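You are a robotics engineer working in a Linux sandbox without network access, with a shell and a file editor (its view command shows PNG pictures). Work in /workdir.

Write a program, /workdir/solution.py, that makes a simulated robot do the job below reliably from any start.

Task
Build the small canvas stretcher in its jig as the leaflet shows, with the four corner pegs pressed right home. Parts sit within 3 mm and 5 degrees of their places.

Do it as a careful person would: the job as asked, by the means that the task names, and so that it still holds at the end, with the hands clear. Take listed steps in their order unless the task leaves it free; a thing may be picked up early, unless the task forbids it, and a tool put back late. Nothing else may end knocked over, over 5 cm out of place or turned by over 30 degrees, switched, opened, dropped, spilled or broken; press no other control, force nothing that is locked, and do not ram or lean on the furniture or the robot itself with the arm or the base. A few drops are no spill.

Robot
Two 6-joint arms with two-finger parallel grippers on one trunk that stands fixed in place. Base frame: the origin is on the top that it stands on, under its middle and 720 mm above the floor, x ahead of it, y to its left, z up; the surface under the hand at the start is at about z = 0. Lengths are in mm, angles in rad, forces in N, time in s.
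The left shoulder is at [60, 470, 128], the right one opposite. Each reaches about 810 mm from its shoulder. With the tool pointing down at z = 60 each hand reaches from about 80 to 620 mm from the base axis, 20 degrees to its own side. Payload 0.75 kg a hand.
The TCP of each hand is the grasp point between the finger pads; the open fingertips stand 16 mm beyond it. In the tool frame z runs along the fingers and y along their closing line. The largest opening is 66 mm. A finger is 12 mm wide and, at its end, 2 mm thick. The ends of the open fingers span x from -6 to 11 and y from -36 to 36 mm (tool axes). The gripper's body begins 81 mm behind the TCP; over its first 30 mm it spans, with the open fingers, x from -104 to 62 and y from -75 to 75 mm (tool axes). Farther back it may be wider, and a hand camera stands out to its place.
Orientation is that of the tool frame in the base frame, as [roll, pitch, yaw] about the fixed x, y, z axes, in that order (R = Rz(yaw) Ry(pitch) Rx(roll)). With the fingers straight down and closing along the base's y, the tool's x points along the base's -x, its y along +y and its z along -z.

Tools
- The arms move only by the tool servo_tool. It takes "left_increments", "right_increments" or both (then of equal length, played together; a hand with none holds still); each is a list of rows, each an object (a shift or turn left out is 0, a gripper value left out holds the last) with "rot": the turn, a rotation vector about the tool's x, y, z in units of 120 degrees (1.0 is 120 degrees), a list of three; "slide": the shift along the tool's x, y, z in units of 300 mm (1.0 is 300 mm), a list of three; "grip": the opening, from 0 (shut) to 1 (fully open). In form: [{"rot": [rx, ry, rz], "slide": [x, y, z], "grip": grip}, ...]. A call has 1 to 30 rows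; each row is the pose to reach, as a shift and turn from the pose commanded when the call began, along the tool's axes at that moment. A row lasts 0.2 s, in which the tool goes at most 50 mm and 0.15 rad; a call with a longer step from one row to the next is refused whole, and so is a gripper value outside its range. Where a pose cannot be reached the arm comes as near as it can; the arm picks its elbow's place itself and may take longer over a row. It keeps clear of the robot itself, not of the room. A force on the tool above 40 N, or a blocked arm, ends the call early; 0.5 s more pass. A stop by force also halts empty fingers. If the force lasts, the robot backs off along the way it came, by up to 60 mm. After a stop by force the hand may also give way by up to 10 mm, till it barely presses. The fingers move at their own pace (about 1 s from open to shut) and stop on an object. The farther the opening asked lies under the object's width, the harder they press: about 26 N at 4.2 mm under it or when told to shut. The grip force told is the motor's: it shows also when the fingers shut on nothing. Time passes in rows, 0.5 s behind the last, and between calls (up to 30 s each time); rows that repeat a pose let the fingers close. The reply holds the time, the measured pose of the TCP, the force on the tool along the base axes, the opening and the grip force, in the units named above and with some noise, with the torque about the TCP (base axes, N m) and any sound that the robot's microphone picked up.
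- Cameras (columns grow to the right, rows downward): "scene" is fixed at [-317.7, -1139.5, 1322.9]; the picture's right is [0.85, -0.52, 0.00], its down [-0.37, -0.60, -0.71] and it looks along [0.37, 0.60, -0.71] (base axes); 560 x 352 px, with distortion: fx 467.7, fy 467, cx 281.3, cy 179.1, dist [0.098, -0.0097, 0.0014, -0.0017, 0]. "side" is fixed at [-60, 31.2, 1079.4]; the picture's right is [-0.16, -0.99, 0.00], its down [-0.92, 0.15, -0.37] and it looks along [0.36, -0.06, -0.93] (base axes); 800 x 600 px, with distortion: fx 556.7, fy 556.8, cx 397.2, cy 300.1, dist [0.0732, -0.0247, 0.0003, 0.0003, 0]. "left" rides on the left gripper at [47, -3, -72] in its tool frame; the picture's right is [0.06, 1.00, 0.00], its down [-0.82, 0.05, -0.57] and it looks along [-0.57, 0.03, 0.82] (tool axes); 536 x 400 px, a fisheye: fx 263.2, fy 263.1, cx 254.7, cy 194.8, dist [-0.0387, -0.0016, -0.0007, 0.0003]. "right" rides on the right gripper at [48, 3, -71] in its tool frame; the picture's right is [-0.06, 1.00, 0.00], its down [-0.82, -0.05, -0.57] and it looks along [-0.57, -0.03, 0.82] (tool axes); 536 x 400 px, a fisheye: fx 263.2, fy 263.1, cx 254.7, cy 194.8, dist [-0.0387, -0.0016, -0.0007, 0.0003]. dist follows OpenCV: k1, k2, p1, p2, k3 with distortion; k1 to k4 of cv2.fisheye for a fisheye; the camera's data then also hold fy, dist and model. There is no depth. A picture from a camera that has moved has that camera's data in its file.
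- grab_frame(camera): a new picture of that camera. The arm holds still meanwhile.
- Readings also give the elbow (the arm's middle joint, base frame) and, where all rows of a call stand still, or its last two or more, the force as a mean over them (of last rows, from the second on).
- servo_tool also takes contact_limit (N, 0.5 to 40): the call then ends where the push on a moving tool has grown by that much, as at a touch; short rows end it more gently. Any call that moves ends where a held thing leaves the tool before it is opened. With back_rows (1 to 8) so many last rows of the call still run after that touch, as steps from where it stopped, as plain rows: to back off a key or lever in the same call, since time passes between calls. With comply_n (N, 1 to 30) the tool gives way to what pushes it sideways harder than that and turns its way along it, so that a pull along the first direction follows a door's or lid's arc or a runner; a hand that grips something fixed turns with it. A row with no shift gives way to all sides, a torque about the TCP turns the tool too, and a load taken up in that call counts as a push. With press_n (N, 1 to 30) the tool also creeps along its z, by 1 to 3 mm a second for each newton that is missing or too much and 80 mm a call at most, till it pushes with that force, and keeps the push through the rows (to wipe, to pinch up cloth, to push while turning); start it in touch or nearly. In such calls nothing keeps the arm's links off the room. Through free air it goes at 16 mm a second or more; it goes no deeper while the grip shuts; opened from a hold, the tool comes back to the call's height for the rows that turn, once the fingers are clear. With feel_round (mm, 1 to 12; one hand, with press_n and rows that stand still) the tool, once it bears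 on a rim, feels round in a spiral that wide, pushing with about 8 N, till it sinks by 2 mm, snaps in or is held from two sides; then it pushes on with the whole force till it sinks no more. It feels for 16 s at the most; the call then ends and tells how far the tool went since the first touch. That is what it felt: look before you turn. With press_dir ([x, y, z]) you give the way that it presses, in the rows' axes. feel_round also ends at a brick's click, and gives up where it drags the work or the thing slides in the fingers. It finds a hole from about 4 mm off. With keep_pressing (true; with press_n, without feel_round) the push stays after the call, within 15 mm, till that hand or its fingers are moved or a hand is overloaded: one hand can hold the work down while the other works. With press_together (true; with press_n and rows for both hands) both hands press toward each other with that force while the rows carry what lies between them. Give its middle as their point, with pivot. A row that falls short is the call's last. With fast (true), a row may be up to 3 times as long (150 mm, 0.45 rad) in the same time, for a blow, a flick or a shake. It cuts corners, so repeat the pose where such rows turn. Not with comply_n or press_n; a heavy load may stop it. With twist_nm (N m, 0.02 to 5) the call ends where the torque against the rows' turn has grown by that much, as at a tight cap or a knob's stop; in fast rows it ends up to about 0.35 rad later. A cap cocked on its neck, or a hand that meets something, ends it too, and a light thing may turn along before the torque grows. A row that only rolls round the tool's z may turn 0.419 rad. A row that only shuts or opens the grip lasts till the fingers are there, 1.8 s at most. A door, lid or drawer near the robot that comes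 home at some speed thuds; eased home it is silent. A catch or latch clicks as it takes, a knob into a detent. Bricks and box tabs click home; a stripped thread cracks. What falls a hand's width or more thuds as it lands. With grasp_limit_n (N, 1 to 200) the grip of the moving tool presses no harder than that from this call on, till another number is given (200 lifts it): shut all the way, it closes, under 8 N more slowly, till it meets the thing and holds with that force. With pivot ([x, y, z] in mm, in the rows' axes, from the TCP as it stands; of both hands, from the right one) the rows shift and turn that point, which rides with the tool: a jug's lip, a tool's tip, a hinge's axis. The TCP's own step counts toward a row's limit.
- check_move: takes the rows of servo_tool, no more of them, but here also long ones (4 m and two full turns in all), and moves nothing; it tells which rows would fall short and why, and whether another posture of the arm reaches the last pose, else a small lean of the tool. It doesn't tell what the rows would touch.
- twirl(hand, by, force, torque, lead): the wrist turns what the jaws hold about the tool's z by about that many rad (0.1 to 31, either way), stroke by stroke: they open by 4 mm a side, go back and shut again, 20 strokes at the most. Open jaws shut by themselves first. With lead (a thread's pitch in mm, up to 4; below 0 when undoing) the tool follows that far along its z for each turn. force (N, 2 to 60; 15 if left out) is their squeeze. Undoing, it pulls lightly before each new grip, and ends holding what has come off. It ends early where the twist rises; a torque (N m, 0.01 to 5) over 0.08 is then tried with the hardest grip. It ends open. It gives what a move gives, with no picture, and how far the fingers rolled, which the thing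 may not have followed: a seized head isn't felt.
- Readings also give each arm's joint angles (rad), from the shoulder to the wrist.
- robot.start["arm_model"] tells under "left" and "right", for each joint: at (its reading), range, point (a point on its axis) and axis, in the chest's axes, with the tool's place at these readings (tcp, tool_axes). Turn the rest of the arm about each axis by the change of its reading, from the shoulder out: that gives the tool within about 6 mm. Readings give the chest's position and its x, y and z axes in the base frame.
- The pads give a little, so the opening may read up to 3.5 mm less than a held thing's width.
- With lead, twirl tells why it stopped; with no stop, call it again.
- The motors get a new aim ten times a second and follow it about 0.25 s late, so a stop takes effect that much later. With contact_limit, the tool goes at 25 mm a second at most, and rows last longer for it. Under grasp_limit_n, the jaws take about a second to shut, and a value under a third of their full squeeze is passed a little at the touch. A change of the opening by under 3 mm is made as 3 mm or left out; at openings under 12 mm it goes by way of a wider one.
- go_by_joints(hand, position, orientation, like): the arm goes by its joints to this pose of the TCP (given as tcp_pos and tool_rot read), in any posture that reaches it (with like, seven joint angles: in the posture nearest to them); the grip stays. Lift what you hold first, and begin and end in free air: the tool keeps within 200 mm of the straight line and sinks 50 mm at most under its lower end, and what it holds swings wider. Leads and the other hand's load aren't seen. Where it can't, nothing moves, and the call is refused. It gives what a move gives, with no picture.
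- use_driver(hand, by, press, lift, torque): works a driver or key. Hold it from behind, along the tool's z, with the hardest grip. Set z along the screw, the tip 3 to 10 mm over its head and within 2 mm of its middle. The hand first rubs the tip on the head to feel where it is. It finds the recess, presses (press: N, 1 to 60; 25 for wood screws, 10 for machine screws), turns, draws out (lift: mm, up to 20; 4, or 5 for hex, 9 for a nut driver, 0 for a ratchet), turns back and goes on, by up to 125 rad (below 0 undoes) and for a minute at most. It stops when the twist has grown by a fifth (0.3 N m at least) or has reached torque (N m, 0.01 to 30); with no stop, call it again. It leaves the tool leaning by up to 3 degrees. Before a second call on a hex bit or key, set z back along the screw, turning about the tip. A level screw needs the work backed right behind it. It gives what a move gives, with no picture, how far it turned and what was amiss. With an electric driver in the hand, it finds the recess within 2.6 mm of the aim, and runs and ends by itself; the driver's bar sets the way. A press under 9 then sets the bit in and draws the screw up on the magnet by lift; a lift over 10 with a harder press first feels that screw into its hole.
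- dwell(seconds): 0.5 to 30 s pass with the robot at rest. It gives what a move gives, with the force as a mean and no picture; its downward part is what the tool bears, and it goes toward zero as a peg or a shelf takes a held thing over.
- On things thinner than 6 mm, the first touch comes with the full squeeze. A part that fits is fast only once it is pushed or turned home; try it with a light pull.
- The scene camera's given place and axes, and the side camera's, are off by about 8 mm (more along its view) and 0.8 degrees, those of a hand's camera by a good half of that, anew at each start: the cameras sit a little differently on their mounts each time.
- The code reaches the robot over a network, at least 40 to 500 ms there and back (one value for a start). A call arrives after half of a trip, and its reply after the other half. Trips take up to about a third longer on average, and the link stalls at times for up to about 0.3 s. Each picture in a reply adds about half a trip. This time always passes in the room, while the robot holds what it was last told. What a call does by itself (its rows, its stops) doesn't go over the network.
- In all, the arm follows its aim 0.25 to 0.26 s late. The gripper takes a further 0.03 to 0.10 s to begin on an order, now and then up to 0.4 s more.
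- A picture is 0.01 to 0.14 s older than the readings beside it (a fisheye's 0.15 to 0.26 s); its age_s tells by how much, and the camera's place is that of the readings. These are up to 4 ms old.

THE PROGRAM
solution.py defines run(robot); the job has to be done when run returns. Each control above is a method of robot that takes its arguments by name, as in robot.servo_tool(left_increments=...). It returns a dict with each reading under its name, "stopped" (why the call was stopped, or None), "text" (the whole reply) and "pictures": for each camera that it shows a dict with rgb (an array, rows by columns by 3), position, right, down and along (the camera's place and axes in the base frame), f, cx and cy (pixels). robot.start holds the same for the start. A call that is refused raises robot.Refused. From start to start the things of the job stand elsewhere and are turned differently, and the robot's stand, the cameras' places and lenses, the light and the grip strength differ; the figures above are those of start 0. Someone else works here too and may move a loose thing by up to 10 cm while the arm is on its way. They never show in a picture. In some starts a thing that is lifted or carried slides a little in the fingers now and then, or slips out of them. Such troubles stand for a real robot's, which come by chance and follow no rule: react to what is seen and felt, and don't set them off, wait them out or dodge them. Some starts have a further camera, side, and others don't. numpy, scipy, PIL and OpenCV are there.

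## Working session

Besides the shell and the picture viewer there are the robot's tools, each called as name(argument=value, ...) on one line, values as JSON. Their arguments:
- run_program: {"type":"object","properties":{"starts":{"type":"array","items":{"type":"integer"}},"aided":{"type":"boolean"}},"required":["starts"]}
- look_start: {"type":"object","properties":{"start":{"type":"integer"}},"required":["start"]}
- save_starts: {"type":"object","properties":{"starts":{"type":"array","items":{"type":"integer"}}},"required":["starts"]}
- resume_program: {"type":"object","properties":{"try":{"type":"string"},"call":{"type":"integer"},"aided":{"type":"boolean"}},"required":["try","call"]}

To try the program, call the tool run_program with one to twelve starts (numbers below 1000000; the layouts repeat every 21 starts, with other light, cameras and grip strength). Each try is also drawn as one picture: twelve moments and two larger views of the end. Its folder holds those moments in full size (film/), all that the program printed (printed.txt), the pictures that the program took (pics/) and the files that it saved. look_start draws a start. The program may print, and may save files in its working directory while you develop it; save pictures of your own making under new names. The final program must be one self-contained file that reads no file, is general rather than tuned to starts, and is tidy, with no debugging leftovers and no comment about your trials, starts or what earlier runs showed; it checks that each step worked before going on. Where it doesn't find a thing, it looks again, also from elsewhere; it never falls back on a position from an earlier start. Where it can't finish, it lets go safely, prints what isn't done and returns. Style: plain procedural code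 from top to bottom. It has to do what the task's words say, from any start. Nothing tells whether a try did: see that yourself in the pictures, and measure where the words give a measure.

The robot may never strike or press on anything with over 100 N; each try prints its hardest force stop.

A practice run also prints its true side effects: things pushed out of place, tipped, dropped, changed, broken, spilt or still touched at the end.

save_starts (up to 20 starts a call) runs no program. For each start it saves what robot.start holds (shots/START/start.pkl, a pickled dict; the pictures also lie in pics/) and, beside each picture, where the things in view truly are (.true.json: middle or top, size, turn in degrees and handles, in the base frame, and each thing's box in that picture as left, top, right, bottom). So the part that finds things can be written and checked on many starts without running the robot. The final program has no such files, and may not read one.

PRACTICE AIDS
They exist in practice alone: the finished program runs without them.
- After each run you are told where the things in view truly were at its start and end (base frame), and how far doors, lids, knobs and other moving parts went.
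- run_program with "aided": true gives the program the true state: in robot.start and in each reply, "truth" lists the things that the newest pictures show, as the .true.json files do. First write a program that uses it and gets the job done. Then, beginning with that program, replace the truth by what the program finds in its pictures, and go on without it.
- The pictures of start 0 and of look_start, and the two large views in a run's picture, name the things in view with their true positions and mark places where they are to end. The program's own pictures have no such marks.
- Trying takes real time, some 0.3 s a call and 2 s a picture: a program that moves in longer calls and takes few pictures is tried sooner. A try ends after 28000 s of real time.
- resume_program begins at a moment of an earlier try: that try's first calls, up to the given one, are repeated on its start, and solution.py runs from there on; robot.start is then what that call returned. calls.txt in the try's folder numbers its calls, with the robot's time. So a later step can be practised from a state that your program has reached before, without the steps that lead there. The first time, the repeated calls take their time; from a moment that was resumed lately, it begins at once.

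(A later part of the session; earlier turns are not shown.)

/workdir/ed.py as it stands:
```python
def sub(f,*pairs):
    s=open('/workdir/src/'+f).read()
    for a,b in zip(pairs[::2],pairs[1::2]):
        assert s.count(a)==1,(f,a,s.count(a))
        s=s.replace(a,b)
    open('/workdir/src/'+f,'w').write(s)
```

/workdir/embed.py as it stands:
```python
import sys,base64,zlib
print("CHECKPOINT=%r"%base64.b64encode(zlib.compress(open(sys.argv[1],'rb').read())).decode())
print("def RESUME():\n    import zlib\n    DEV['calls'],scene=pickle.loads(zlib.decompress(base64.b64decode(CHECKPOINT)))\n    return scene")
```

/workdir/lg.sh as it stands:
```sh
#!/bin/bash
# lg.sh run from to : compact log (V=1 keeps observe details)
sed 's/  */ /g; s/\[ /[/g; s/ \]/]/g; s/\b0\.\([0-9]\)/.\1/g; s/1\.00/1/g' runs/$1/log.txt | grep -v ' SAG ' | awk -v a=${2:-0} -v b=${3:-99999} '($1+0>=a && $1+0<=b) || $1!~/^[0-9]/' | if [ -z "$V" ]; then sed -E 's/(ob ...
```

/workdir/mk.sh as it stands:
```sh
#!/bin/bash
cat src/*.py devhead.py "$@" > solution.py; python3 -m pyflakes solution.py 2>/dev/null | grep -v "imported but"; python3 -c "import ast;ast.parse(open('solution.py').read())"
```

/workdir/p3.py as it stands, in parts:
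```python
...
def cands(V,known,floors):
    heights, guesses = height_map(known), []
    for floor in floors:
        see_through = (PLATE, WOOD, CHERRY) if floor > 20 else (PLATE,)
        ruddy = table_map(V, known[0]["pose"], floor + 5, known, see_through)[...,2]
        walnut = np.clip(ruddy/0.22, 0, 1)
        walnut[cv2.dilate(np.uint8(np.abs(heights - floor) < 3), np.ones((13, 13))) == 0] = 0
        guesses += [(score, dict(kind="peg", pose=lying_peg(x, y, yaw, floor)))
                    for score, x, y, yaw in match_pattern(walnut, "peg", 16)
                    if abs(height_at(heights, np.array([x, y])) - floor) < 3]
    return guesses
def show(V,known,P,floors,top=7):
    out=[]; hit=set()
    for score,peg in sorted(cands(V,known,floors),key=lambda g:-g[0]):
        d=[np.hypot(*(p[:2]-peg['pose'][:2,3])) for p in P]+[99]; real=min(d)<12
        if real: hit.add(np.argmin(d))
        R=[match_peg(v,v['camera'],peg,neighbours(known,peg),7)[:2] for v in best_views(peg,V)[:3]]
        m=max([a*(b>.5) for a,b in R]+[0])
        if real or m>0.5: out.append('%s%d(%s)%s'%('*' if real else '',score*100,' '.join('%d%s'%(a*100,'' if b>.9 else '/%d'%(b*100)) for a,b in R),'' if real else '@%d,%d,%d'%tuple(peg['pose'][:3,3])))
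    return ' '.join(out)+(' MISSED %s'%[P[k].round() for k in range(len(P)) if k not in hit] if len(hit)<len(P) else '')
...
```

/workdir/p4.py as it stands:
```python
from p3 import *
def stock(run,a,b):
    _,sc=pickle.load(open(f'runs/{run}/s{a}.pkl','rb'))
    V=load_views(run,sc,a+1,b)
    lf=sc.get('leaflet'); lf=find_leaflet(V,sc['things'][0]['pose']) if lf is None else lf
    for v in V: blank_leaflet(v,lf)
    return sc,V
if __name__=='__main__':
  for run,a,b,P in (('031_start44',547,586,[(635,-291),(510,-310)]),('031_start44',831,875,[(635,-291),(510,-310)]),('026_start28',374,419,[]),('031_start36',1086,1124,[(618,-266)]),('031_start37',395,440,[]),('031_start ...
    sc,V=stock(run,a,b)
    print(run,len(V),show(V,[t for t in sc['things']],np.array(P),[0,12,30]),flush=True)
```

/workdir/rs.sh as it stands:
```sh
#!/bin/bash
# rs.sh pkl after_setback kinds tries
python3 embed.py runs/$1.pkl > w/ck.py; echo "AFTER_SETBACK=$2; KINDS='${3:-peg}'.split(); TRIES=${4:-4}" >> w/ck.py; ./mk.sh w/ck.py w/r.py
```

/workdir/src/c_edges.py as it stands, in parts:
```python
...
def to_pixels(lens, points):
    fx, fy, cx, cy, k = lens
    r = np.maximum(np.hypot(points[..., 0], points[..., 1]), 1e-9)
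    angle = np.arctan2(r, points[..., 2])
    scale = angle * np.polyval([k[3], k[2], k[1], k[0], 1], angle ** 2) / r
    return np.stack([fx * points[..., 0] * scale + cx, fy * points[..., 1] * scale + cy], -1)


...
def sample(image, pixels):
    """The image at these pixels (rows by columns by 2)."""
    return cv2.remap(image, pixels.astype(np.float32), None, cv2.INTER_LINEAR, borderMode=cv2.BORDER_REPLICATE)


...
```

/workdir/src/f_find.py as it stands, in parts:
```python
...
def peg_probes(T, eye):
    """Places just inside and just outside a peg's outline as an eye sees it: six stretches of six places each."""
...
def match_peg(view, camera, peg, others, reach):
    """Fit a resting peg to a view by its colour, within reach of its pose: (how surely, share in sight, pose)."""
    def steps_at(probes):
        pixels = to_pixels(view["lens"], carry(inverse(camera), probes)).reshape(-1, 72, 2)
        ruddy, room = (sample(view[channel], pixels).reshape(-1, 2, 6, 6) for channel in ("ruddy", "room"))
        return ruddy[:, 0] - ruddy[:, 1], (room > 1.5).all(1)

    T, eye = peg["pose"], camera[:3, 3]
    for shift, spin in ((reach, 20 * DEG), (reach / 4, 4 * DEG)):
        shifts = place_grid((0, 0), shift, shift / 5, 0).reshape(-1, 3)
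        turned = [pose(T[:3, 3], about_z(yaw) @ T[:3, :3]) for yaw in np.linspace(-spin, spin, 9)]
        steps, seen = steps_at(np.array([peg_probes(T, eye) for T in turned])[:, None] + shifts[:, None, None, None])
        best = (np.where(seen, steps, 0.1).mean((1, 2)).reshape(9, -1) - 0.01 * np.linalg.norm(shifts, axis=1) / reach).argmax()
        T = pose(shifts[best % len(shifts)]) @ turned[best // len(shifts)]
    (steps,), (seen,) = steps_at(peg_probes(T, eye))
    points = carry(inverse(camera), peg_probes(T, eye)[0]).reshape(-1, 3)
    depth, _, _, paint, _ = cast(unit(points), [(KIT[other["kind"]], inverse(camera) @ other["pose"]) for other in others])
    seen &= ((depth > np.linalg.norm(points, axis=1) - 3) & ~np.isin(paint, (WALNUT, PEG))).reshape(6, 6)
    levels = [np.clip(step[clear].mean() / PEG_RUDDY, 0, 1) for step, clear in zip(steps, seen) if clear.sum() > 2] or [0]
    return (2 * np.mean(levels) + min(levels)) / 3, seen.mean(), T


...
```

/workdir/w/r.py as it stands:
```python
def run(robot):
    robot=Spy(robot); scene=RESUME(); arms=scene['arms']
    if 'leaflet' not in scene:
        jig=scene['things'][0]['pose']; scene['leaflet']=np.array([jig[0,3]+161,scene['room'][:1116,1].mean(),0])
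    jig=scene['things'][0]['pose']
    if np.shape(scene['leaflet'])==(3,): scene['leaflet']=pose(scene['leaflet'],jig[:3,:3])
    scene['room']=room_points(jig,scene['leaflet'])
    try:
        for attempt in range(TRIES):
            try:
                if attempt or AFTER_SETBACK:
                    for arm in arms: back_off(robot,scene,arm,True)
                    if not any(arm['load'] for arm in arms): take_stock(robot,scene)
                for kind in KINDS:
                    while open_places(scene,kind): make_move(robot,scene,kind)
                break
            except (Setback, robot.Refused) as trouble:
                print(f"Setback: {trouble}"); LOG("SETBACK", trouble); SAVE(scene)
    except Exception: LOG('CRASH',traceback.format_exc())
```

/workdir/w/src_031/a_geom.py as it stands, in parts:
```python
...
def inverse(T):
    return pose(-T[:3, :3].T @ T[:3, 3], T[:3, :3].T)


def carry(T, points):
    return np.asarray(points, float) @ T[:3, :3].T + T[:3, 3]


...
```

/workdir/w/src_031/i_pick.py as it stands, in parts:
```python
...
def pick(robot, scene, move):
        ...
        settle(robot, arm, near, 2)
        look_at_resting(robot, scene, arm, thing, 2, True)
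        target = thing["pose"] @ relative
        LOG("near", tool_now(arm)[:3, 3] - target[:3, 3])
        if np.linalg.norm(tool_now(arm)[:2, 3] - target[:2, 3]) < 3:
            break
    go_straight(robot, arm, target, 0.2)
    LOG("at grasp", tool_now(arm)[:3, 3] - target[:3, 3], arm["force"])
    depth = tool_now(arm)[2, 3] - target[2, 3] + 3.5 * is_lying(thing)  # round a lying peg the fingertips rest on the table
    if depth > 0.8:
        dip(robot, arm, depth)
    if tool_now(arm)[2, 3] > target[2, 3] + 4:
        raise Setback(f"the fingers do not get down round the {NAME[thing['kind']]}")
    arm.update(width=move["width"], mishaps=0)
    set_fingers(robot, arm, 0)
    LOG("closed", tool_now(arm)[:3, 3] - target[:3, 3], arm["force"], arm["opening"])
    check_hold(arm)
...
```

```bash
cd /workdir; W=170 ./lg.sh 033_start21 580 | tail -14; V=1 W=200 ./lg.sh 026_start21 | grep -E "MOVE peg|SETB" | head; cat runs/033_start21/printed.txt
```

```text
581 1055 observe peg pe:12/1/1 thing [-.83 .71 1.16 .1 .05 .26] #30
581 1055 line up 3 [-.46 -.64 0. -.22 -.01 .06] height 6.65
582 1058 poke [-.67 -.39 6.92 -.41 .35 .06] [-1.5 -1.8 .6]
583 1063 wiggle 0 [.69 .76 .89 -.06 .12 .08] [.7 1.2 6.]
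583 1063 in? [0. 0. 6.89 0. 0. 0.]
589 1072 observe peg pe:22/.95/1 thing [.23 .78 .92 -4.26 -.59 0.] #31
589 1072 seated? [.23 .78 7.82 -4.26 -.59 0.]
592 1080 touch [.8 -.38 7.63] [-1.2 -1.7 3.9]
593 1084 SOUND heard: snap
593 1084 press [.78 -.75 -.75] [.8 -.7 30.7]
598 1092 observe peg pe:23/.91/1 thing [.42 .29 .5 -1.9 .62 -0.] #32
598 1092 seated? [.42 .29 .5 -1.9 .62 -0.]
184 306 SETBACK stopped in row 9 (right hand): the held thing left the tool; the commanded pose is now the measured one
302 510 MOVE peg right [551.24 -362.42 5.] [220. 191.27 18.] False 45 44 2.58
337 580 MOVE peg left [221.1 190.43 18.] [225.11 85.76 30.] True 0 0 .02
378 672 MOVE peg right [541.66 -428.8 5.] [100. -128.73 18.] False 30 60 2.89
409 727 MOVE peg right [100.43 -131.52 17.95] [226.42 -184.24 30.] True 0 0 .02
449 800 MOVE peg right [605.81 -278.13 5.] [260. 231.27 18.] False 41 50 5.67
458 830 SETBACK the part is not in the fingers
499 877 MOVE peg right [607.15 -275.06 5.] [540. -368.73 18.] False 46 45 5.76
503 897 SETBACK a corner peg is not where it was
548 952 MOVE peg right [490.24 -281.94 5.] [220. 191.27 18.] False 46 45 6.07
```

View /workdir/runs/033_start21/film.png

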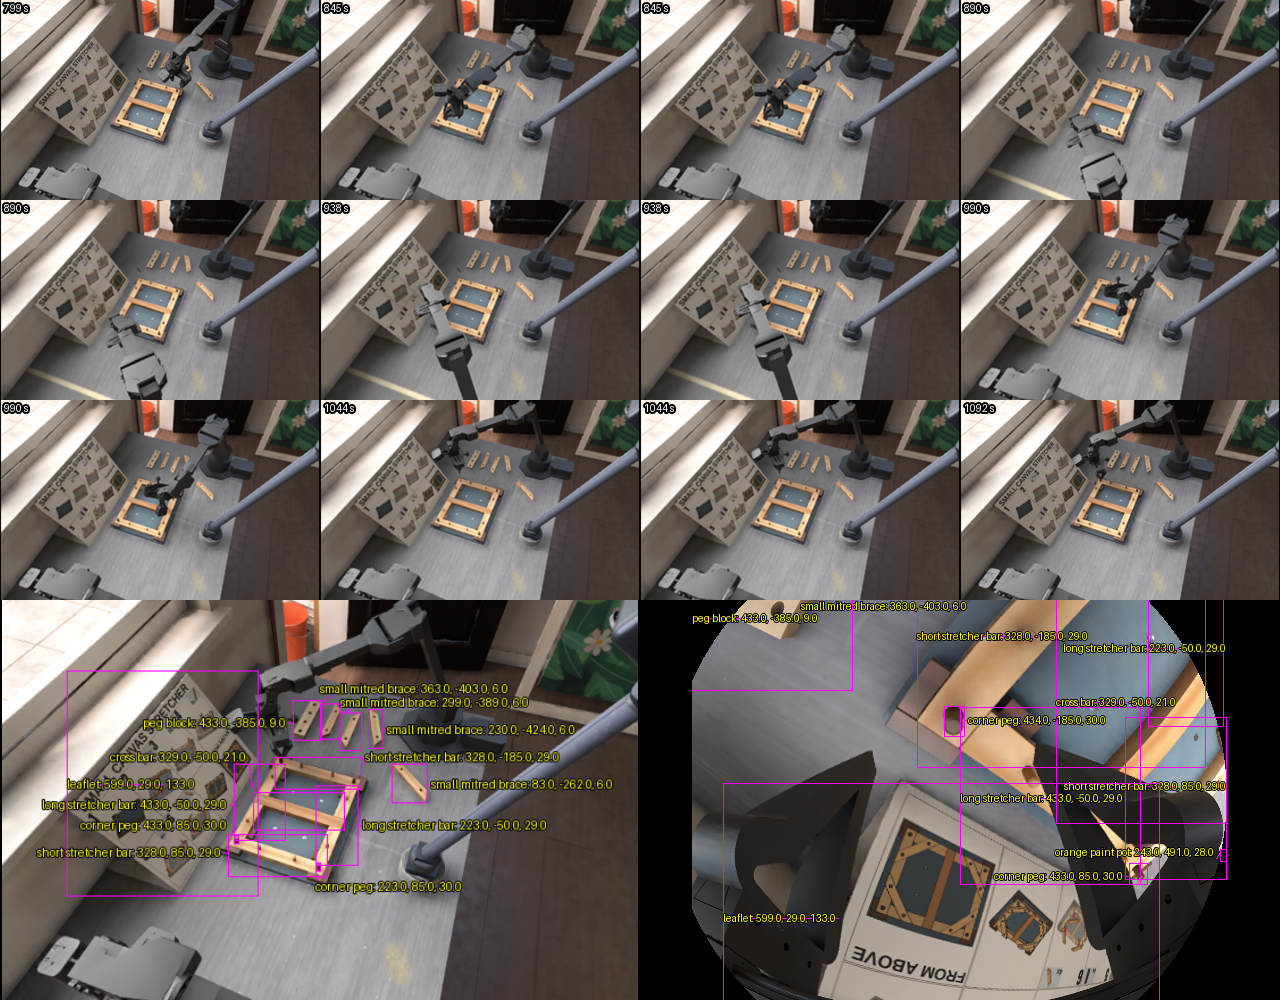

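```bash
cd /workdir; ./rs.sh 026_start21/s503 True peg 6
```

```text
(no output)
```

resume_program(try="026_start21", call=503)

```text
start 21: the program ran to its end; ended at 1317 s after 229 calls; force stops 0; side effects: none; picture: runs/034_start21/film.png
truly, at the start (base frame, mm): long stretcher bar middle [310.0, 165.0, 17.0], turned 2.0 degrees; short stretcher bar middle [366.0, 280.0, 17.0], turned -1.0 degrees; long stretcher bar middle [314.0, 225.0, 17.0], turned 3.0 degrees; short stretcher bar middle [324.0, -264.0, 17.0], turned 7.0 degrees; cross bar middle [346.0, 344.0, 9.0], turned 177.0 degrees; small mitred brace middle [83.0, -262.0, 6.0], turned 141.0 degrees; small mitred brace middle [230.0, -424.0, 6.0], turned 112.0 degrees; small mitred brace middle [299.0, -389.0, 6.0], turned -89.0 degrees; small mitred brace middle [363.0, -403.0, 6.0], turned 91.0 degrees; corner peg middle [487.0, -279.0, 5.0], turned -119.0 degrees; corner peg middle [604.0, -276.0, 5.0], turned 166.0 degrees; corner peg middle [549.0, -361.0, 5.0], turned 164.0 degrees; corner peg middle [540.0, -427.0, 5.0], turned 55.0 degrees; green paint pot middle [323.0, 491.0, 28.0], turned -90.0 degrees; oil bottle middle [403.0, 563.0, 37.0], turned -90.0 degrees; red paint pot middle [323.0, 563.0, 28.0], turned -90.0 degrees
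truly, at the end (base frame, mm): long stretcher bar middle [433.0, -50.0, 29.0], turned 90.0 degrees; short stretcher bar middle [328.0, 85.0, 29.0], turned 0.0 degrees; long stretcher bar middle [223.0, -50.0, 29.0], turned -90.0 degrees; short stretcher bar middle [328.0, -185.0, 29.0], turned 180.0 degrees; cross bar middle [328.0, -50.0, 21.0], turned 0.0 degrees; small mitred brace middle [83.0, -262.0, 6.0], turned 141.0 degrees; small mitred brace middle [230.0, -424.0, 6.0], turned 112.0 degrees; small mitred brace middle [299.0, -389.0, 6.0], turned -89.0 degrees; small mitred brace middle [363.0, -403.0, 6.0], turned 91.0 degrees; corner peg middle [433.0, 85.0, 30.0], turned -97.0 degrees; corner peg middle [433.0, -185.0, 30.0], turned -6.0 degrees; corner peg middle [223.0, 85.0, 30.0], turned -134.0 degrees; corner peg middle [223.0, -185.0, 30.0], turned -158.0 degrees; peg block middle [433.0, -385.0, 9.0], turned -90.0 degrees; orange paint pot middle [243.0, 491.0, 28.0], turned -90.0 degrees; leaflet middle [599.0, 29.0, 133.0], turned -90.0 degrees
```

```bash
cd /workdir; W=170 ./lg.sh 034_start21 | grep -E "MOVE|SETB|stock|peg \.|near|grasp|closed|match|CRASH|Error" | head -50
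```

```text
548 948 peg .75 [607. -275. 18.] 0
548 948 peg .61 [696. -280. 5.] .76
548 948 stock [('peg', ([607., -275., 5.]))] -> [('peg', ([696., -280., 5.]))]
550 948 MOVE peg right [490.24 -281.94 5.] [220. 191.27 18.] False 46 45 5.97
554 970 match .9699979 1 [0. -3.16 1.41 2. -0. -0.]
557 976 match .9307866 1 [0. .83 1.22 0. 0. 0.]
557 976 near [.93 .21 23.55]
558 978 at grasp [1.14 .56 1.7] [1. .1 1.1]
560 981 closed [.9 -1.65 -.61] [-4.8 -2.5 7.5] 8.70
585 1029 MOVE peg left [222.58 189.64 17.99] [435.11 86.78 30.] True 0 0 .02
592 1042 near [.17 .53 24.72]
593 1044 at grasp [-.32 .67 -.77] [-1.1 .5 -1.]
594 1046 closed [-.62 .25 -.66] [-.2 -.1 -.5] 8.70
628 1115 MOVE peg right [696.35 -279.85 5.] [580. -408.73 5.] False 40 40 10.54
633 1126 match .7154264 1 [0. .04 .49 -6. -0. 0.]
636 1131 match .759367 1 [0. .5 -.48 1. -0. -0.]
636 1131 near [1.01 .06 22.37]
637 1133 at grasp [-.01 -.63 1.83] [-.6 -.4 -.1]
639 1136 closed [-.41 -1.14 -1.08] [-6.7 -2. 1.5] 34.80
658 1170 match .6527377 1 [0. -1.89 -.72 -2. 0. 0.]
660 1170 MOVE peg right [578.16 -411.03 5.] [310.77 -48.83 48.] False 30 60 3.54
664 1187 match 1.0 1 [0. -2.31 2.12 1. 0. -0.]
667 1192 match 1.0 1 [0. .07 -.49 0. 0. 0.]
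667 1192 near [.54 -.1 23.91]
668 1195 at grasp [1.09 -1.34 .88] [.1 .4 -.8]
670 1198 closed [2.49 -7.59 -.14] [-3.1 -1. 4.5] 8.70
692 1238 MOVE peg right [309.99 -49.35 47.99] [436.42 -183.22 30.] True 0 0 .02
699 1252 near [.42 1.22 25.64]
700 1255 at grasp [-.89 -1.08 -2.1] [-.8 -.6 -.7]
701 1257 closed [-.61 .13 -1.99] [1.3 1.5 0.] 8.40
```

```bash
cd /workdir; sed -i 's/ + 3.5 \* is_lying(thing)  # round/ + 1.5 * is_lying(thing)  # round/' src/i_pick.py; V=1 W=170 ./lg.sh 034_start21 | grep -B1 -E "match \.[67]" | grep observe | awk '{print $1,$NF}' | tr '\n' ' '; V=1 W=170 ./lg.sh 033_start21 | grep -B1 -E "match \.[67]" | grep observe | awk '{print $1,$NF}'; python3 - <<'E'
import cv2,numpy as np,glob,os
ims=[]
for run,call in (('034_start21',633),('034_start21',658),('033_start21',533)):
    calls=[int(l.split()[0]) for l in open(f'runs/{run}/calls.txt') if 'grab_frame' in l]
    fs=[f for f in sorted(glob.glob(f'runs/{run}/pics/*.png'),key=lambda f:int(os.path.basename(f).split('_')[0])) if '/000_' not in f]
    f=fs[calls.index(call)-len(calls)]
    m=cv2.imread(f)[30:230,170:350]; L=np.log(cv2.GaussianBlur((np.float32(m[...,::-1])/255)**2.2,(0,0),0.7)+0.005)@np.float32([1,-1.5,.5])
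    ims+=[m,cv2.applyColorMap(np.uint8(np.clip((L+0.2)*255/0.8,0,255)),cv2.COLORMAP_JET)]
cv2.imwrite('w/m.png',cv2.resize(np.hstack(ims),None,fx=1.5,fy=1.5))
E
```

```text
633 #17 636 #18 658 #24 533 #18
```

View /workdir/w/m.png

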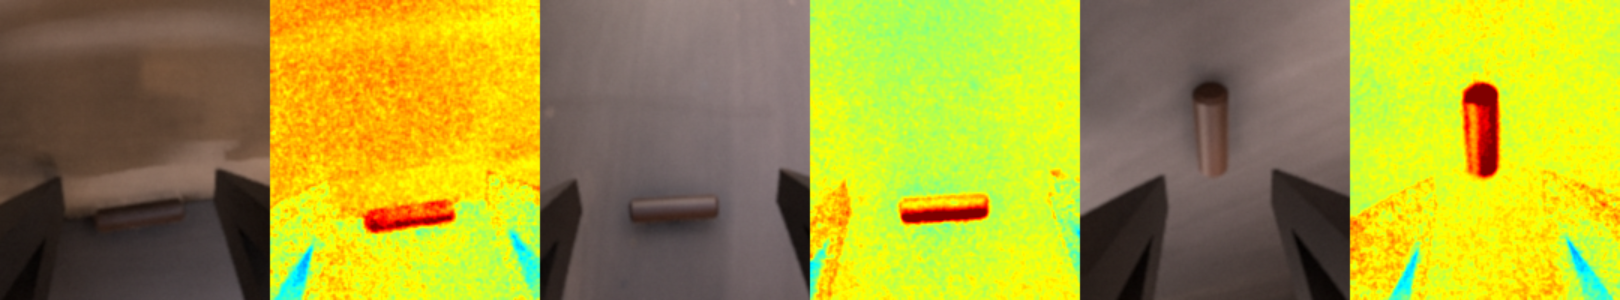

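```bash
cd /workdir; python3 - <<'E'
from ed import sub
sub('f_find.py',
'''    def steps_at(probes):
        pixels = to_pixels(view["lens"], carry(inverse(camera), probes)).reshape(-1, 72, 2)
        ruddy, room = (sample(view[channel], pixels).reshape(-1, 2, 6, 6) for channel in ("ruddy", "room"))
        return ruddy[:, 0] - ruddy[:, 1], (room > 1.5).all(1)
''','''    def readings(probes):
        pixels = to_pixels(view["lens"], carry(inverse(camera), probes)).reshape(-1, 72, 2)
        ruddy, room = (sample(view[channel], pixels).reshape(-1, 2, 6, 6) for channel in ("ruddy", "room"))
        return ruddy[:, 0], ruddy[:, 1], (room > 1.5).all(1)
''',
'''        steps, seen = steps_at(np.array([peg_probes(T, eye) for T in turned])[:, None] + shifts[:, None, None, None])
        best = (np.where(seen, steps, 0.1).mean((1, 2))''','''        inside, outside, seen = readings(np.array([peg_probes(T, eye) for T in turned])[:, None] + shifts[:, None, None, None])
        best = (np.where(seen, inside - outside, 0.1).mean((1, 2))''',
'''    (steps,), (seen,) = steps_at(peg_probes(T, eye))
''','''    (inside,), (outside,), (seen,) = readings(peg_probes(T, eye))
    steps = (inside + np.maximum(inside, inside[[1, 0, 3, 2, 4, 5]])) / 2 - outside  # gloss may wash out one flank
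''')
E
sed -i "s/lf=sc.get('leaflet'); lf=find_leaflet(V,sc\['things'\]\[0\]\['pose'\]) if lf is None else lf/lf=modern(sc)['leaflet']/" p4.py; sed -i 's/if abs(height_at(heights, np.array(\[x, y\])) - floor) < 3\]/if abs(height_at(heights, np.array([x, y])) - floor) < 3 and y<known[0]["pose"][1,3]+505]/; s/if real or m>0.5/if real or m>0.4/' p3.py;  (python3 p5.py 026_start33 031_start43 031_start44 | sed 's/ d[^ ]*//g' &  python3 p4.py; wait)
```

```text
33 e0.92 m1.00/1.0 | e1.00 m1.00/1.0 | e0.92 m1.00/1.0 | e0.68 m0.99/1.0
43 e0.91 m1.00/1.0 | e0.80 m1.00/1.0 | e0.98 m1.00/1.0 | e0.79 m1.00/1.0 | e0.57 m1.00/1.0
44 e1.00 m1.00/1.0 | e0.37 m1.00/1.0 | e0.74 m1.00/1.0 | e0.59 m0.63/1.0 | e0.45 m0.26/1.0 | e0.68 m0.64/0.3 | e0.70 m0.37/0.3 | e0.68 m0.74/0.3 | e0.40 m0.13/0.4 | e0.38 m0.26/0.4 | e0.67 m1.00/1.0 | e0.67 m1.00/1.0
031_start44 10 *89(100 100 100) *74(100 100/72) 38(35/86 52/72 12/72)@378,126,35 34(45/72 35/72 28/16)@438,-94,35
031_start44 12 *91(100 100 96) *80(100 97) 45(52 52 50)@244,8,35 33(34 54 30)@268,6,35
026_start28 12 93(100 4 2/44)@600,226,5 56(92 85 100)@260,0,35 45(41 39 24)@542,310,5 37(52 2)@706,234,5 36(40 5 2)@502,272,5
031_start36 10 *77(100 84 88) 31(40/69 51/63 52/11)@442,-82,35
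031_start37 11 98(100 100 100)@512,-322,5 54(25/69 59/75 20/80)@368,-136,35 41(30 41/63 0/5)@442,-106,35 41(49/72 49/72 30/36)@436,-80,35
031_start40 12 99(100 100 100)@306,-556,5 31(39/63 64/58 32/63)@428,40,35
031_start43 12 95(100 100 100)@388,-236,5 46(26 66/55)@210,0,35
```

```bash
cd /workdir; ls; wc -l src/*; cat mk.sh
```

```text
an3.py
ba.py
ba2.py
cal.py
crop.py
dev.py
devhead.py
e2.py
e3.py
e4.py
ed.py
embed.py
ev.sh
fing.py
fing2.py
k2.py
kfit.py
kin.py
lg.sh
mk.sh
mont.py
p1.py
p10.py
p2.py
p3.py
p4.py
p5.py
p6.py
p7.py
p8.py
p9.py
pics
q1.py
q2.py
q3.py
q4.py
q5.py
q6.py
rect.py
rs.sh
runs
shots
solution.py
src
st1.py
start0
t1.py
t2.py
t3.py
t4.py
t5.py
t6.py
t7.py
t8.py
t9.py
w
x1.py
x2.py
x3.py
x4.py
x5.py
x6.py
x7.py
x8.py
    64 src/a_geom.py
    80 src/b_shapes.py
   160 src/c_edges.py
   189 src/d_arm.py
   176 src/e_fit.py
   301 src/f_find.py
   394 src/g_plan.py
   266 src/h_look.py
   134 src/i_pick.py
   134 src/j_seat.py
   104 src/k_job.py
  2002 total
#!/bin/bash
cat src/*.py devhead.py "$@" > solution.py; python3 -m pyflakes solution.py 2>/dev/null | grep -v "imported but"; python3 -c "import ast;ast.parse(open('solution.py').read())"
```

```bash
cd /workdir; cat src/a_geom.py src/b_shapes.py src/c_edges.py
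```

```text
import contextlib
import itertools
import re

import cv2
import numpy as np
from scipy.linalg import block_diag
from scipy.optimize import least_squares, linprog
from scipy.spatial import cKDTree
from scipy.spatial.transform import Rotation

HANDS = ("left", "right")
UP = np.array([0.0, 0.0, 1.0])
DEG = np.pi / 180


# ---------------------------------------------------------------- poses (4 x 4, mm)

def pose(place=(0, 0, 0), axes=None):
    T = np.eye(4)
    T[:3, 3] = place
    if axes is not None:
        T[:3, :3] = axes
    return T


def turn(vector):
    return cv2.Rodrigues(np.array(vector, float))[0]


def turn_of(axes):
    return Rotation.from_matrix(axes).as_rotvec()


def flat(x, y, z=0.0, yaw=0.0):
    return pose((x, y, z), turn((0, 0, yaw)))


def yaw_of(T):
    return np.arctan2(T[1, 0], T[0, 0])


def wrap(angle, period=2 * np.pi):
    return (angle + period / 2) % period - period / 2


def inverse(T):
    return pose(-T[:3, :3].T @ T[:3, 3], T[:3, :3].T)


def carry(T, points):
    return np.asarray(points, float) @ T[:3, :3].T + T[:3, 3]


def nudge(step):
    return pose(step[:3], turn(step[3:]))


def step_of(T):
    return np.r_[T[:3, 3], turn_of(T[:3, :3])]


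def unit(v):
    return v / np.maximum(np.linalg.norm(v, axis=-1, keepdims=True), 1e-9)


# ---------------------------------------------------------------- shapes of the kit and the fingers

TABLE, PLATE, WOOD, WALNUT, BORE, CHERRY, PEG = range(7)
# Rough shade and hue (log of brightness, log of red over blue) of each paint on an upward and on a sideways face.
TINT = np.array([[(0, 0), (0, 0)], [(0, -0.6), (-1.0, -0.4)], [(1.1, 1.0), (0.2, 1.4)], [(-0.3, 0.9), (-1.3, 1.0)],
                 [(-0.6, 1.1), (-0.6, 1.1)], [(0.6, 1.4), (-0.2, 1.7)], [(-0.4, 0.9), (-0.4, 0.9)]])


def box(x0, x1, y0, y1, z0, z1, paint):
    (x0, x1), (y0, y1) = sorted((x0, x1)), sorted((y0, y1))
    return [(x0, y0), (x1, y0), (x1, y1), (x0, y1)], z0, z1, paint


def make_shape(prisms=(), rods=(), bores=()):
    """Upright prisms, upright rods (x, y, radius, z0, z1, paint) and the mouths of bores (x, y, radius, z)."""
    solids, points, tangents = [], [], []
    ring = np.arange(24) * np.pi / 12
    ring = np.c_[np.cos(ring), np.sin(ring)]
    rounds = [((x, y) + 1.004 * r * ring, z0, z1, paint) for x, y, r, z0, z1, paint in rods]
    for number, (corners, z0, z1, paint) in enumerate(list(prisms) + rounds):
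        corners = np.array(corners, float)
        ahead = np.roll(corners, -1, 0)
        out = unit(ahead - corners) @ [[0, -1], [1, 0]]
        normals = np.r_[np.c_[out, 0 * out[:, 0]], [UP, -UP]]
        offsets = np.r_[(out * corners).sum(1), z1, -z0]
        faces = np.round(normals @ (310, 73, 17) + offsets * 7.3) * 8 + paint
        if number >= len(prisms):
            faces[:-2] = faces[0]
        middle = np.r_[corners.mean(0), (z0 + z1) / 2]
        radius = np.hypot(np.linalg.norm(corners - middle[:2], axis=1).max(), (z1 - z0) / 2)
        solids.append((normals, offsets, faces, paint, middle, radius))
        for a, b in zip(corners, ahead) if number < len(prisms) else ():
            for start, end in (((*a, z0), (*b, z0)), ((*a, z1), (*b, z1)), ((*a, z0), (*a, z1))):
                along = np.subtract(end, start)
                count = max(2, round(np.linalg.norm(along) / 2.5))
                points.append(start + np.outer((np.arange(count) + 0.5) / count, along))
                tangents.append(np.tile(unit(along), (count, 1)))
    for x, y, r, z in [(x, y, r, z) for x, y, r, z0, z1, _ in rods for z in (z0, z1)] + list(bores):
        points.append(np.c_[(x, y) + r * ring, np.full(len(ring), z)])
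        tangents.append(np.c_[-ring[:, 1], ring[:, 0], np.zeros(len(ring))])
    return dict(solids=solids, prisms=list(prisms) + rounds, rods=list(rods), bores=list(bores),
                points=np.concatenate(points), tangents=np.concatenate(tangents))


def make_peg(bevel=1.15):
    """A peg: a rod with both ends bevelled."""
    shape = make_shape([], [(0, 0, 5, bevel - 18, 18 - bevel, PEG)])
    normals, offsets, faces, paint, middle, radius = shape["solids"][0]
    slants = np.concatenate([unit(normals[:-2] + end) for end in (UP, -UP)])
    shape["solids"] = [(np.r_[normals, slants], np.r_[offsets[:-2], 18, 18, np.full(len(slants), (23.02 - bevel) / np.sqrt(2))],
                        np.r_[faces, np.full(len(slants), faces[0])], paint, middle, radius + 1)]
    shape["points"] = np.r_[shape["points"], shape["points"] * (1 - bevel / 5, 1 - bevel / 5, 18 / (18 - bevel))]
    shape["tangents"] = np.tile(shape["tangents"], (2, 1))
    return shape


def make_kit():
    """The jig and the parts, each in its own axes: x along it, z up from its foot (a peg: along z, from its middle)."""
    ends, corners = (-1, 1), [(a, b) for a in (-1, 1) for b in (-1, 1)]
    jig = [box(-137.5, 137.5, -167.5, 167.5, 0, 12, PLATE)]
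    for a, b in corners:
        jig += [box(a * 120.5, a * 133.7, b * 116, b * 163.7, 12, 29.5, WALNUT),
                box(a * 86, a * 120.5, b * 150.5, b * 163.7, 12, 29.5, WALNUT),
                box(a * 77.2, a * 89.4, b * 85, b * 111.7, 12, 22, WALNUT)]
    return dict(
        jig=make_shape(jig),
        long=make_shape([box(-150, 150, -15, 15, 0, 9, WOOD)] + [box(a * 15.4, a * 119.5, -15, 15, 9, 18, WOOD) for a in ends],
                        [(a * 75, 0, 3.9, 18, 34, WOOD) for a in ends], [(a * 135, 0, 5.4, 9) for a in ends]),
        short=make_shape([box(-120, 120, -15, 15, 9, 18, WOOD), box(-89.5, 89.5, -15, 15, 0, 9, WOOD)],
                         [(a * 45, 0, 3.9, 18, 34, WOOD) for a in ends], [(a * 105, 0, 5.4, 18) for a in ends]),
        cross=make_shape([box(-120, 120, -15, 15, 9, 18, CHERRY), box(-89.5, 89.5, -15, 15, 0, 9, CHERRY)]),
        brace=make_shape([([(-75.6, -12), (75.6, -12), (51.6, 12), (-51.6, 12)], 0, 12, WOOD)], [],
                         [(a * 42.43, 0, 4.4, 12) for a in ends]),
        block=make_shape([box(-75, 75, -18, 18, 0, 18, WOOD)], [], [(x, 0, 5.6, 18) for x in (-60, -20, 20, 60)]),
        peg=make_peg())


KIT = make_kit()


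# ---------------------------------------------------------------- pictures

def to_pixels(lens, points):
    fx, fy, cx, cy, k = lens
    r = np.maximum(np.hypot(points[..., 0], points[..., 1]), 1e-9)
    angle = np.arctan2(r, points[..., 2])
    scale = angle * np.polyval([k[3], k[2], k[1], k[0], 1], angle ** 2) / r
    return np.stack([fx * points[..., 0] * scale + cx, fy * points[..., 1] * scale + cy], -1)


def to_rays(lens, pixels):
    fx, fy, cx, cy, k = lens
    x, y = (pixels[..., 0] - cx) / fx, (pixels[..., 1] - cy) / fy
    angle = r = np.maximum(np.hypot(x, y), 1e-9)
    for _ in range(5):
        angle = r / np.polyval([k[3], k[2], k[1], k[0], 1], angle ** 2)
    return np.stack([x / r * np.sin(angle), y / r * np.sin(angle), np.cos(angle)], -1)


def sample(image, pixels):
    """The image at these pixels (rows by columns by 2)."""
    return cv2.remap(image, pixels.astype(np.float32), None, cv2.INTER_LINEAR, borderMode=cv2.BORDER_REPLICATE)


def make_view(picture):
    """A hand camera's picture as shade, hue and ruddiness, and as brightness and red less blue in linear light.

    Ruddiness tells walnut from the table and the pale wood, in warm sunlight as in cold shadow.
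    """
    rgb = np.asarray(picture["rgb"], np.float32)
    lens = (picture["f"], picture["fy"], picture["cx"], picture["cy"], list(picture["dist"]))
    light = cv2.GaussianBlur((rgb / 255) ** 2.2, (0, 0), 0.7)
    red, bright, blue = light[..., 0], light @ np.float32([0.3, 0.55, 0.15]), light[..., 2]
    shade, hue = np.log(bright + 0.01), np.log((red + 0.01) / (blue + 0.01))
    ruddy = np.log(light + 0.005) @ np.float32([1, -1.5, 0.5])
    return dict(rgb=rgb, lens=lens, shade=shade, hue=hue, ruddy=ruddy, colour=np.dstack([shade, hue, ruddy]),
                tint=np.dstack([shade, hue, bright, red - blue]))


def finger_outline(opening, side):
    """A finger's outline as its hand's camera sees it (tool axes): from the knuckle over the tip to the root."""
    return (np.array([(14.55, 17.6, -20), (7.43, 1.9, 16), (7.43, 0, 16), (-2.43, 0, 16), (-11.15, 2.4, -8),
                      (-21.1, 5.15, -35), (-32, 8.2, -65)]) + (0, opening / 2, 0)) * (1, side, 1)


def fill_outline(image, lens, corners):
    """Blank the image within an outline that is given in the camera's axes."""
    line = np.concatenate([np.linspace(a, b, 24) for a, b in zip(corners, corners[1:])])
    cv2.fillPoly(image, [np.int32(np.round(to_pixels(lens, line)))], 0)


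def mark_room(view, mount, opening):
    """For each pixel, how far it is from the gripper and from the rim of the lens."""
    rows, columns = view["rgb"].shape[:2]
    free = np.zeros((rows, columns), np.uint8)
    cv2.circle(free, np.int32(view["lens"][2:4]), int(0.98 * view["lens"][0]), 1, -1)
    free[[0, -1]] = free[:, [0, -1]] = 0
    outlines = [np.array([(-17, -150, -60), (-17, 0, -60), (-17, 150, -60), (-17, 150, -120), (-17, -150, -120)])]
    for side in (-1, 1):
        line = finger_outline(opening, side)
        outlines.append(np.r_[line[:1] + [(0, 150 * side, 0), (0, 12 * side, 0)], line, line[-1:] + (0, 150 * side, 0)])
    for line in outlines:
        fill_outline(free, view["lens"], carry(inverse(mount), line))
    view["room"] = cv2.distanceTransform(free, cv2.DIST_L2, 3)


def cast(rays, bodies):
    """What camera rays meet first among bodies (shape, pose in the camera): depth, body, face, paint, sideways."""
    depth = np.full(len(rays), 1e5)
    body, face = np.full(len(rays), -1), np.zeros(len(rays))
    paint, sideways = np.full(len(rays), TABLE), np.zeros(len(rays), int)
    for number, (shape, T) in enumerate(bodies):
        eye, ways = -T[:3, :3].T @ T[:3, 3], rays @ T[:3, :3]
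        for normals, offsets, faces, colour, middle, radius in shape["solids"]:
            gap = np.linalg.norm(middle - eye)
            near = np.flatnonzero(ways @ (middle - eye) > (np.sqrt(gap ** 2 - radius ** 2) if gap > radius else -gap))
            if not len(near):
                continue
            slope = ways[near] @ normals.T + 1e-12
            reach = (offsets - normals @ eye) / slope
            entries = np.where(slope < 0, reach, -1e9)
            side, entry = entries.argmax(1), entries.max(1)
            met = (entry > 0) & (entry < np.where(slope > 0, reach, 1e9).min(1)) & (entry < depth[near] - 1e-6)
            near, side = near[met], side[met]
            depth[near], body[near], face[near], paint[near] = entry[met], number, faces[side], colour
            sideways[near] = np.abs(normals[side, 2]) < 0.8
        mine = np.flatnonzero(body == number)
        spots = eye + ways[mine] * depth[mine, None]
        for x, y, r, z in shape["bores"]:
            inside = mine[(np.hypot(spots[:, 0] - x, spots[:, 1] - y) < r) & (np.abs(spots[:, 2] - z) < 0.01)]
            face[inside], paint[inside] = 0.5, BORE
    return depth, body, face, paint, sideways


def edge_points(shape, T):
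    """The shape's edges, with the flanks of its rods as the camera sees them."""
    points, tangents = [shape["points"]], [shape["tangents"]]
    eye = inverse(T)[:3, 3]
    for x, y, r, z0, z1, _ in shape["rods"]:
        gap = np.hypot(eye[0] - x, eye[1] - y)
        heights = np.arange(z0 + 0.75, z1, 1.5)
        for sign in (-1, 1) if gap > 1.5 * r else ():
            angle = np.arctan2(eye[1] - y, eye[0] - x) + sign * np.arccos(r / gap)
            points.append(np.outer(heights, UP) + (x + r * np.cos(angle), y + r * np.sin(angle), 0))
            tangents.append(np.tile(UP, (len(heights), 1)))
    return np.concatenate(points), np.concatenate(tangents)


def clear_edges(view, bodies, wanted, clear=3.0):
    """Points on the wanted bodies' edges that lie in plain sight, with the step in tint to expect across each."""
    lens, found = view["lens"], []
    for number in wanted:
        shape, T = bodies[number]
        points, tangents = edge_points(shape, T)
        seen = carry(T, points)
        pixels = to_pixels(lens, seen)
        along = to_pixels(lens, seen + tangents @ T[:3, :3].T) - pixels
        keep = (sample(view["room"], pixels[None])[0] > 4.5) & (seen[:, 2] > 5) & (np.linalg.norm(along, axis=1) > 0.15)
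        found.append(np.c_[np.full(len(points), number), points, pixels, unit(along) @ [[0, 1], [-1, 0]],
                           np.linalg.norm(seen, axis=1), np.abs(tangents[:, np.ptp(points, axis=0).argmax()])][keep])
    found = np.concatenate(found)
    pixels, across = found[:, 4:6], found[:, 6:8]
    probes = pixels + across * np.array([-clear, -0.4, 0.4, clear])[:, None, None]
    depth, body, face, paint, sideways = (a.reshape(4, -1) for a in cast(to_rays(lens, probes).reshape(-1, 3), bodies))
    same = (body[1:] == body[:-1]) & (face[1:] == face[:-1])
    own = (body[1:3] == found[:, 0]) & (np.abs(depth[1:3] - found[:, 8]) < 3 + 0.015 * found[:, 8])
    contrast = TINT[paint[2], sideways[2]] - TINT[paint[1], sideways[1]]
    dark = np.isin(paint, (PEG, BORE))
    plain = same | (dark[1:] & dark[:-1])
    keep = np.flatnonzero(plain[0] & ~same[1] & plain[2] & own.any(0) & (np.abs(contrast).max(1) > 0.3))
    cells = np.c_[found[keep, 0], np.floor(pixels[keep] / 2.5)]
    keep = keep[np.unique(cells, axis=0, return_index=True)[1]]
    return dict(body=found[keep, 0].astype(int), point=found[keep, 1:4], pixel=pixels[keep], across=across[keep],
                contrast=contrast[keep], crease=(paint[1] == paint[2])[keep], crosswise=found[keep, 9] < 0.8)


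def edge_peaks(view, pixels, across, contrast, reach):
    """The three best steps across each edge point: how far off (pixels), and how strong in the way expected."""
    offsets = np.arange(-2 * np.ceil(reach) - 4, 2 * np.ceil(reach) + 5) / 2
    line = pixels[:, None] + across[:, None] * offsets[:, None]
    aside = (across @ [[0, -1], [1, 0]])[:, None]
    profile = sum(sample(view["tint"], line + k * aside) for k in (-1, 0, 1)) / 3
    steep = np.linalg.norm(profile[:, 3:-1, 2:] - profile[:, 1:-3, 2:], axis=2)
    before, peak, after = steep[:, :-2], steep[:, 1:-1], steep[:, 2:]
    where = offsets[3:-3] + 0.25 * (before - after) / np.minimum(before - 2 * peak + after, -1e-6)
    rise = ((profile[:, 6:, :2] - profile[:, :-6, :2]) * (1, 1.5) * unit(contrast)[:, None]).sum(2)
    strength = np.where((peak > before) & (peak >= after) & (np.abs(where) <= reach), np.maximum(rise, 0), 0)
    best = np.argsort(-strength, axis=1)[:, :3]
    return np.take_along_axis(where, best, 1), np.take_along_axis(strength, best, 1)


def edge_slopes(lens, T, points, across):
    """Pixels of a body's points, and how they move across their edges with a small step of that body."""
    seen = carry(T, points)
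    pixels = to_pixels(lens, seen)
    push = np.stack([((to_pixels(lens, seen + 0.01 * axis) - pixels) * across).sum(1) / 0.01
                     for axis in T[:3, :3].T], 1)
    return pixels, np.c_[push, np.cross(points, push)]
```

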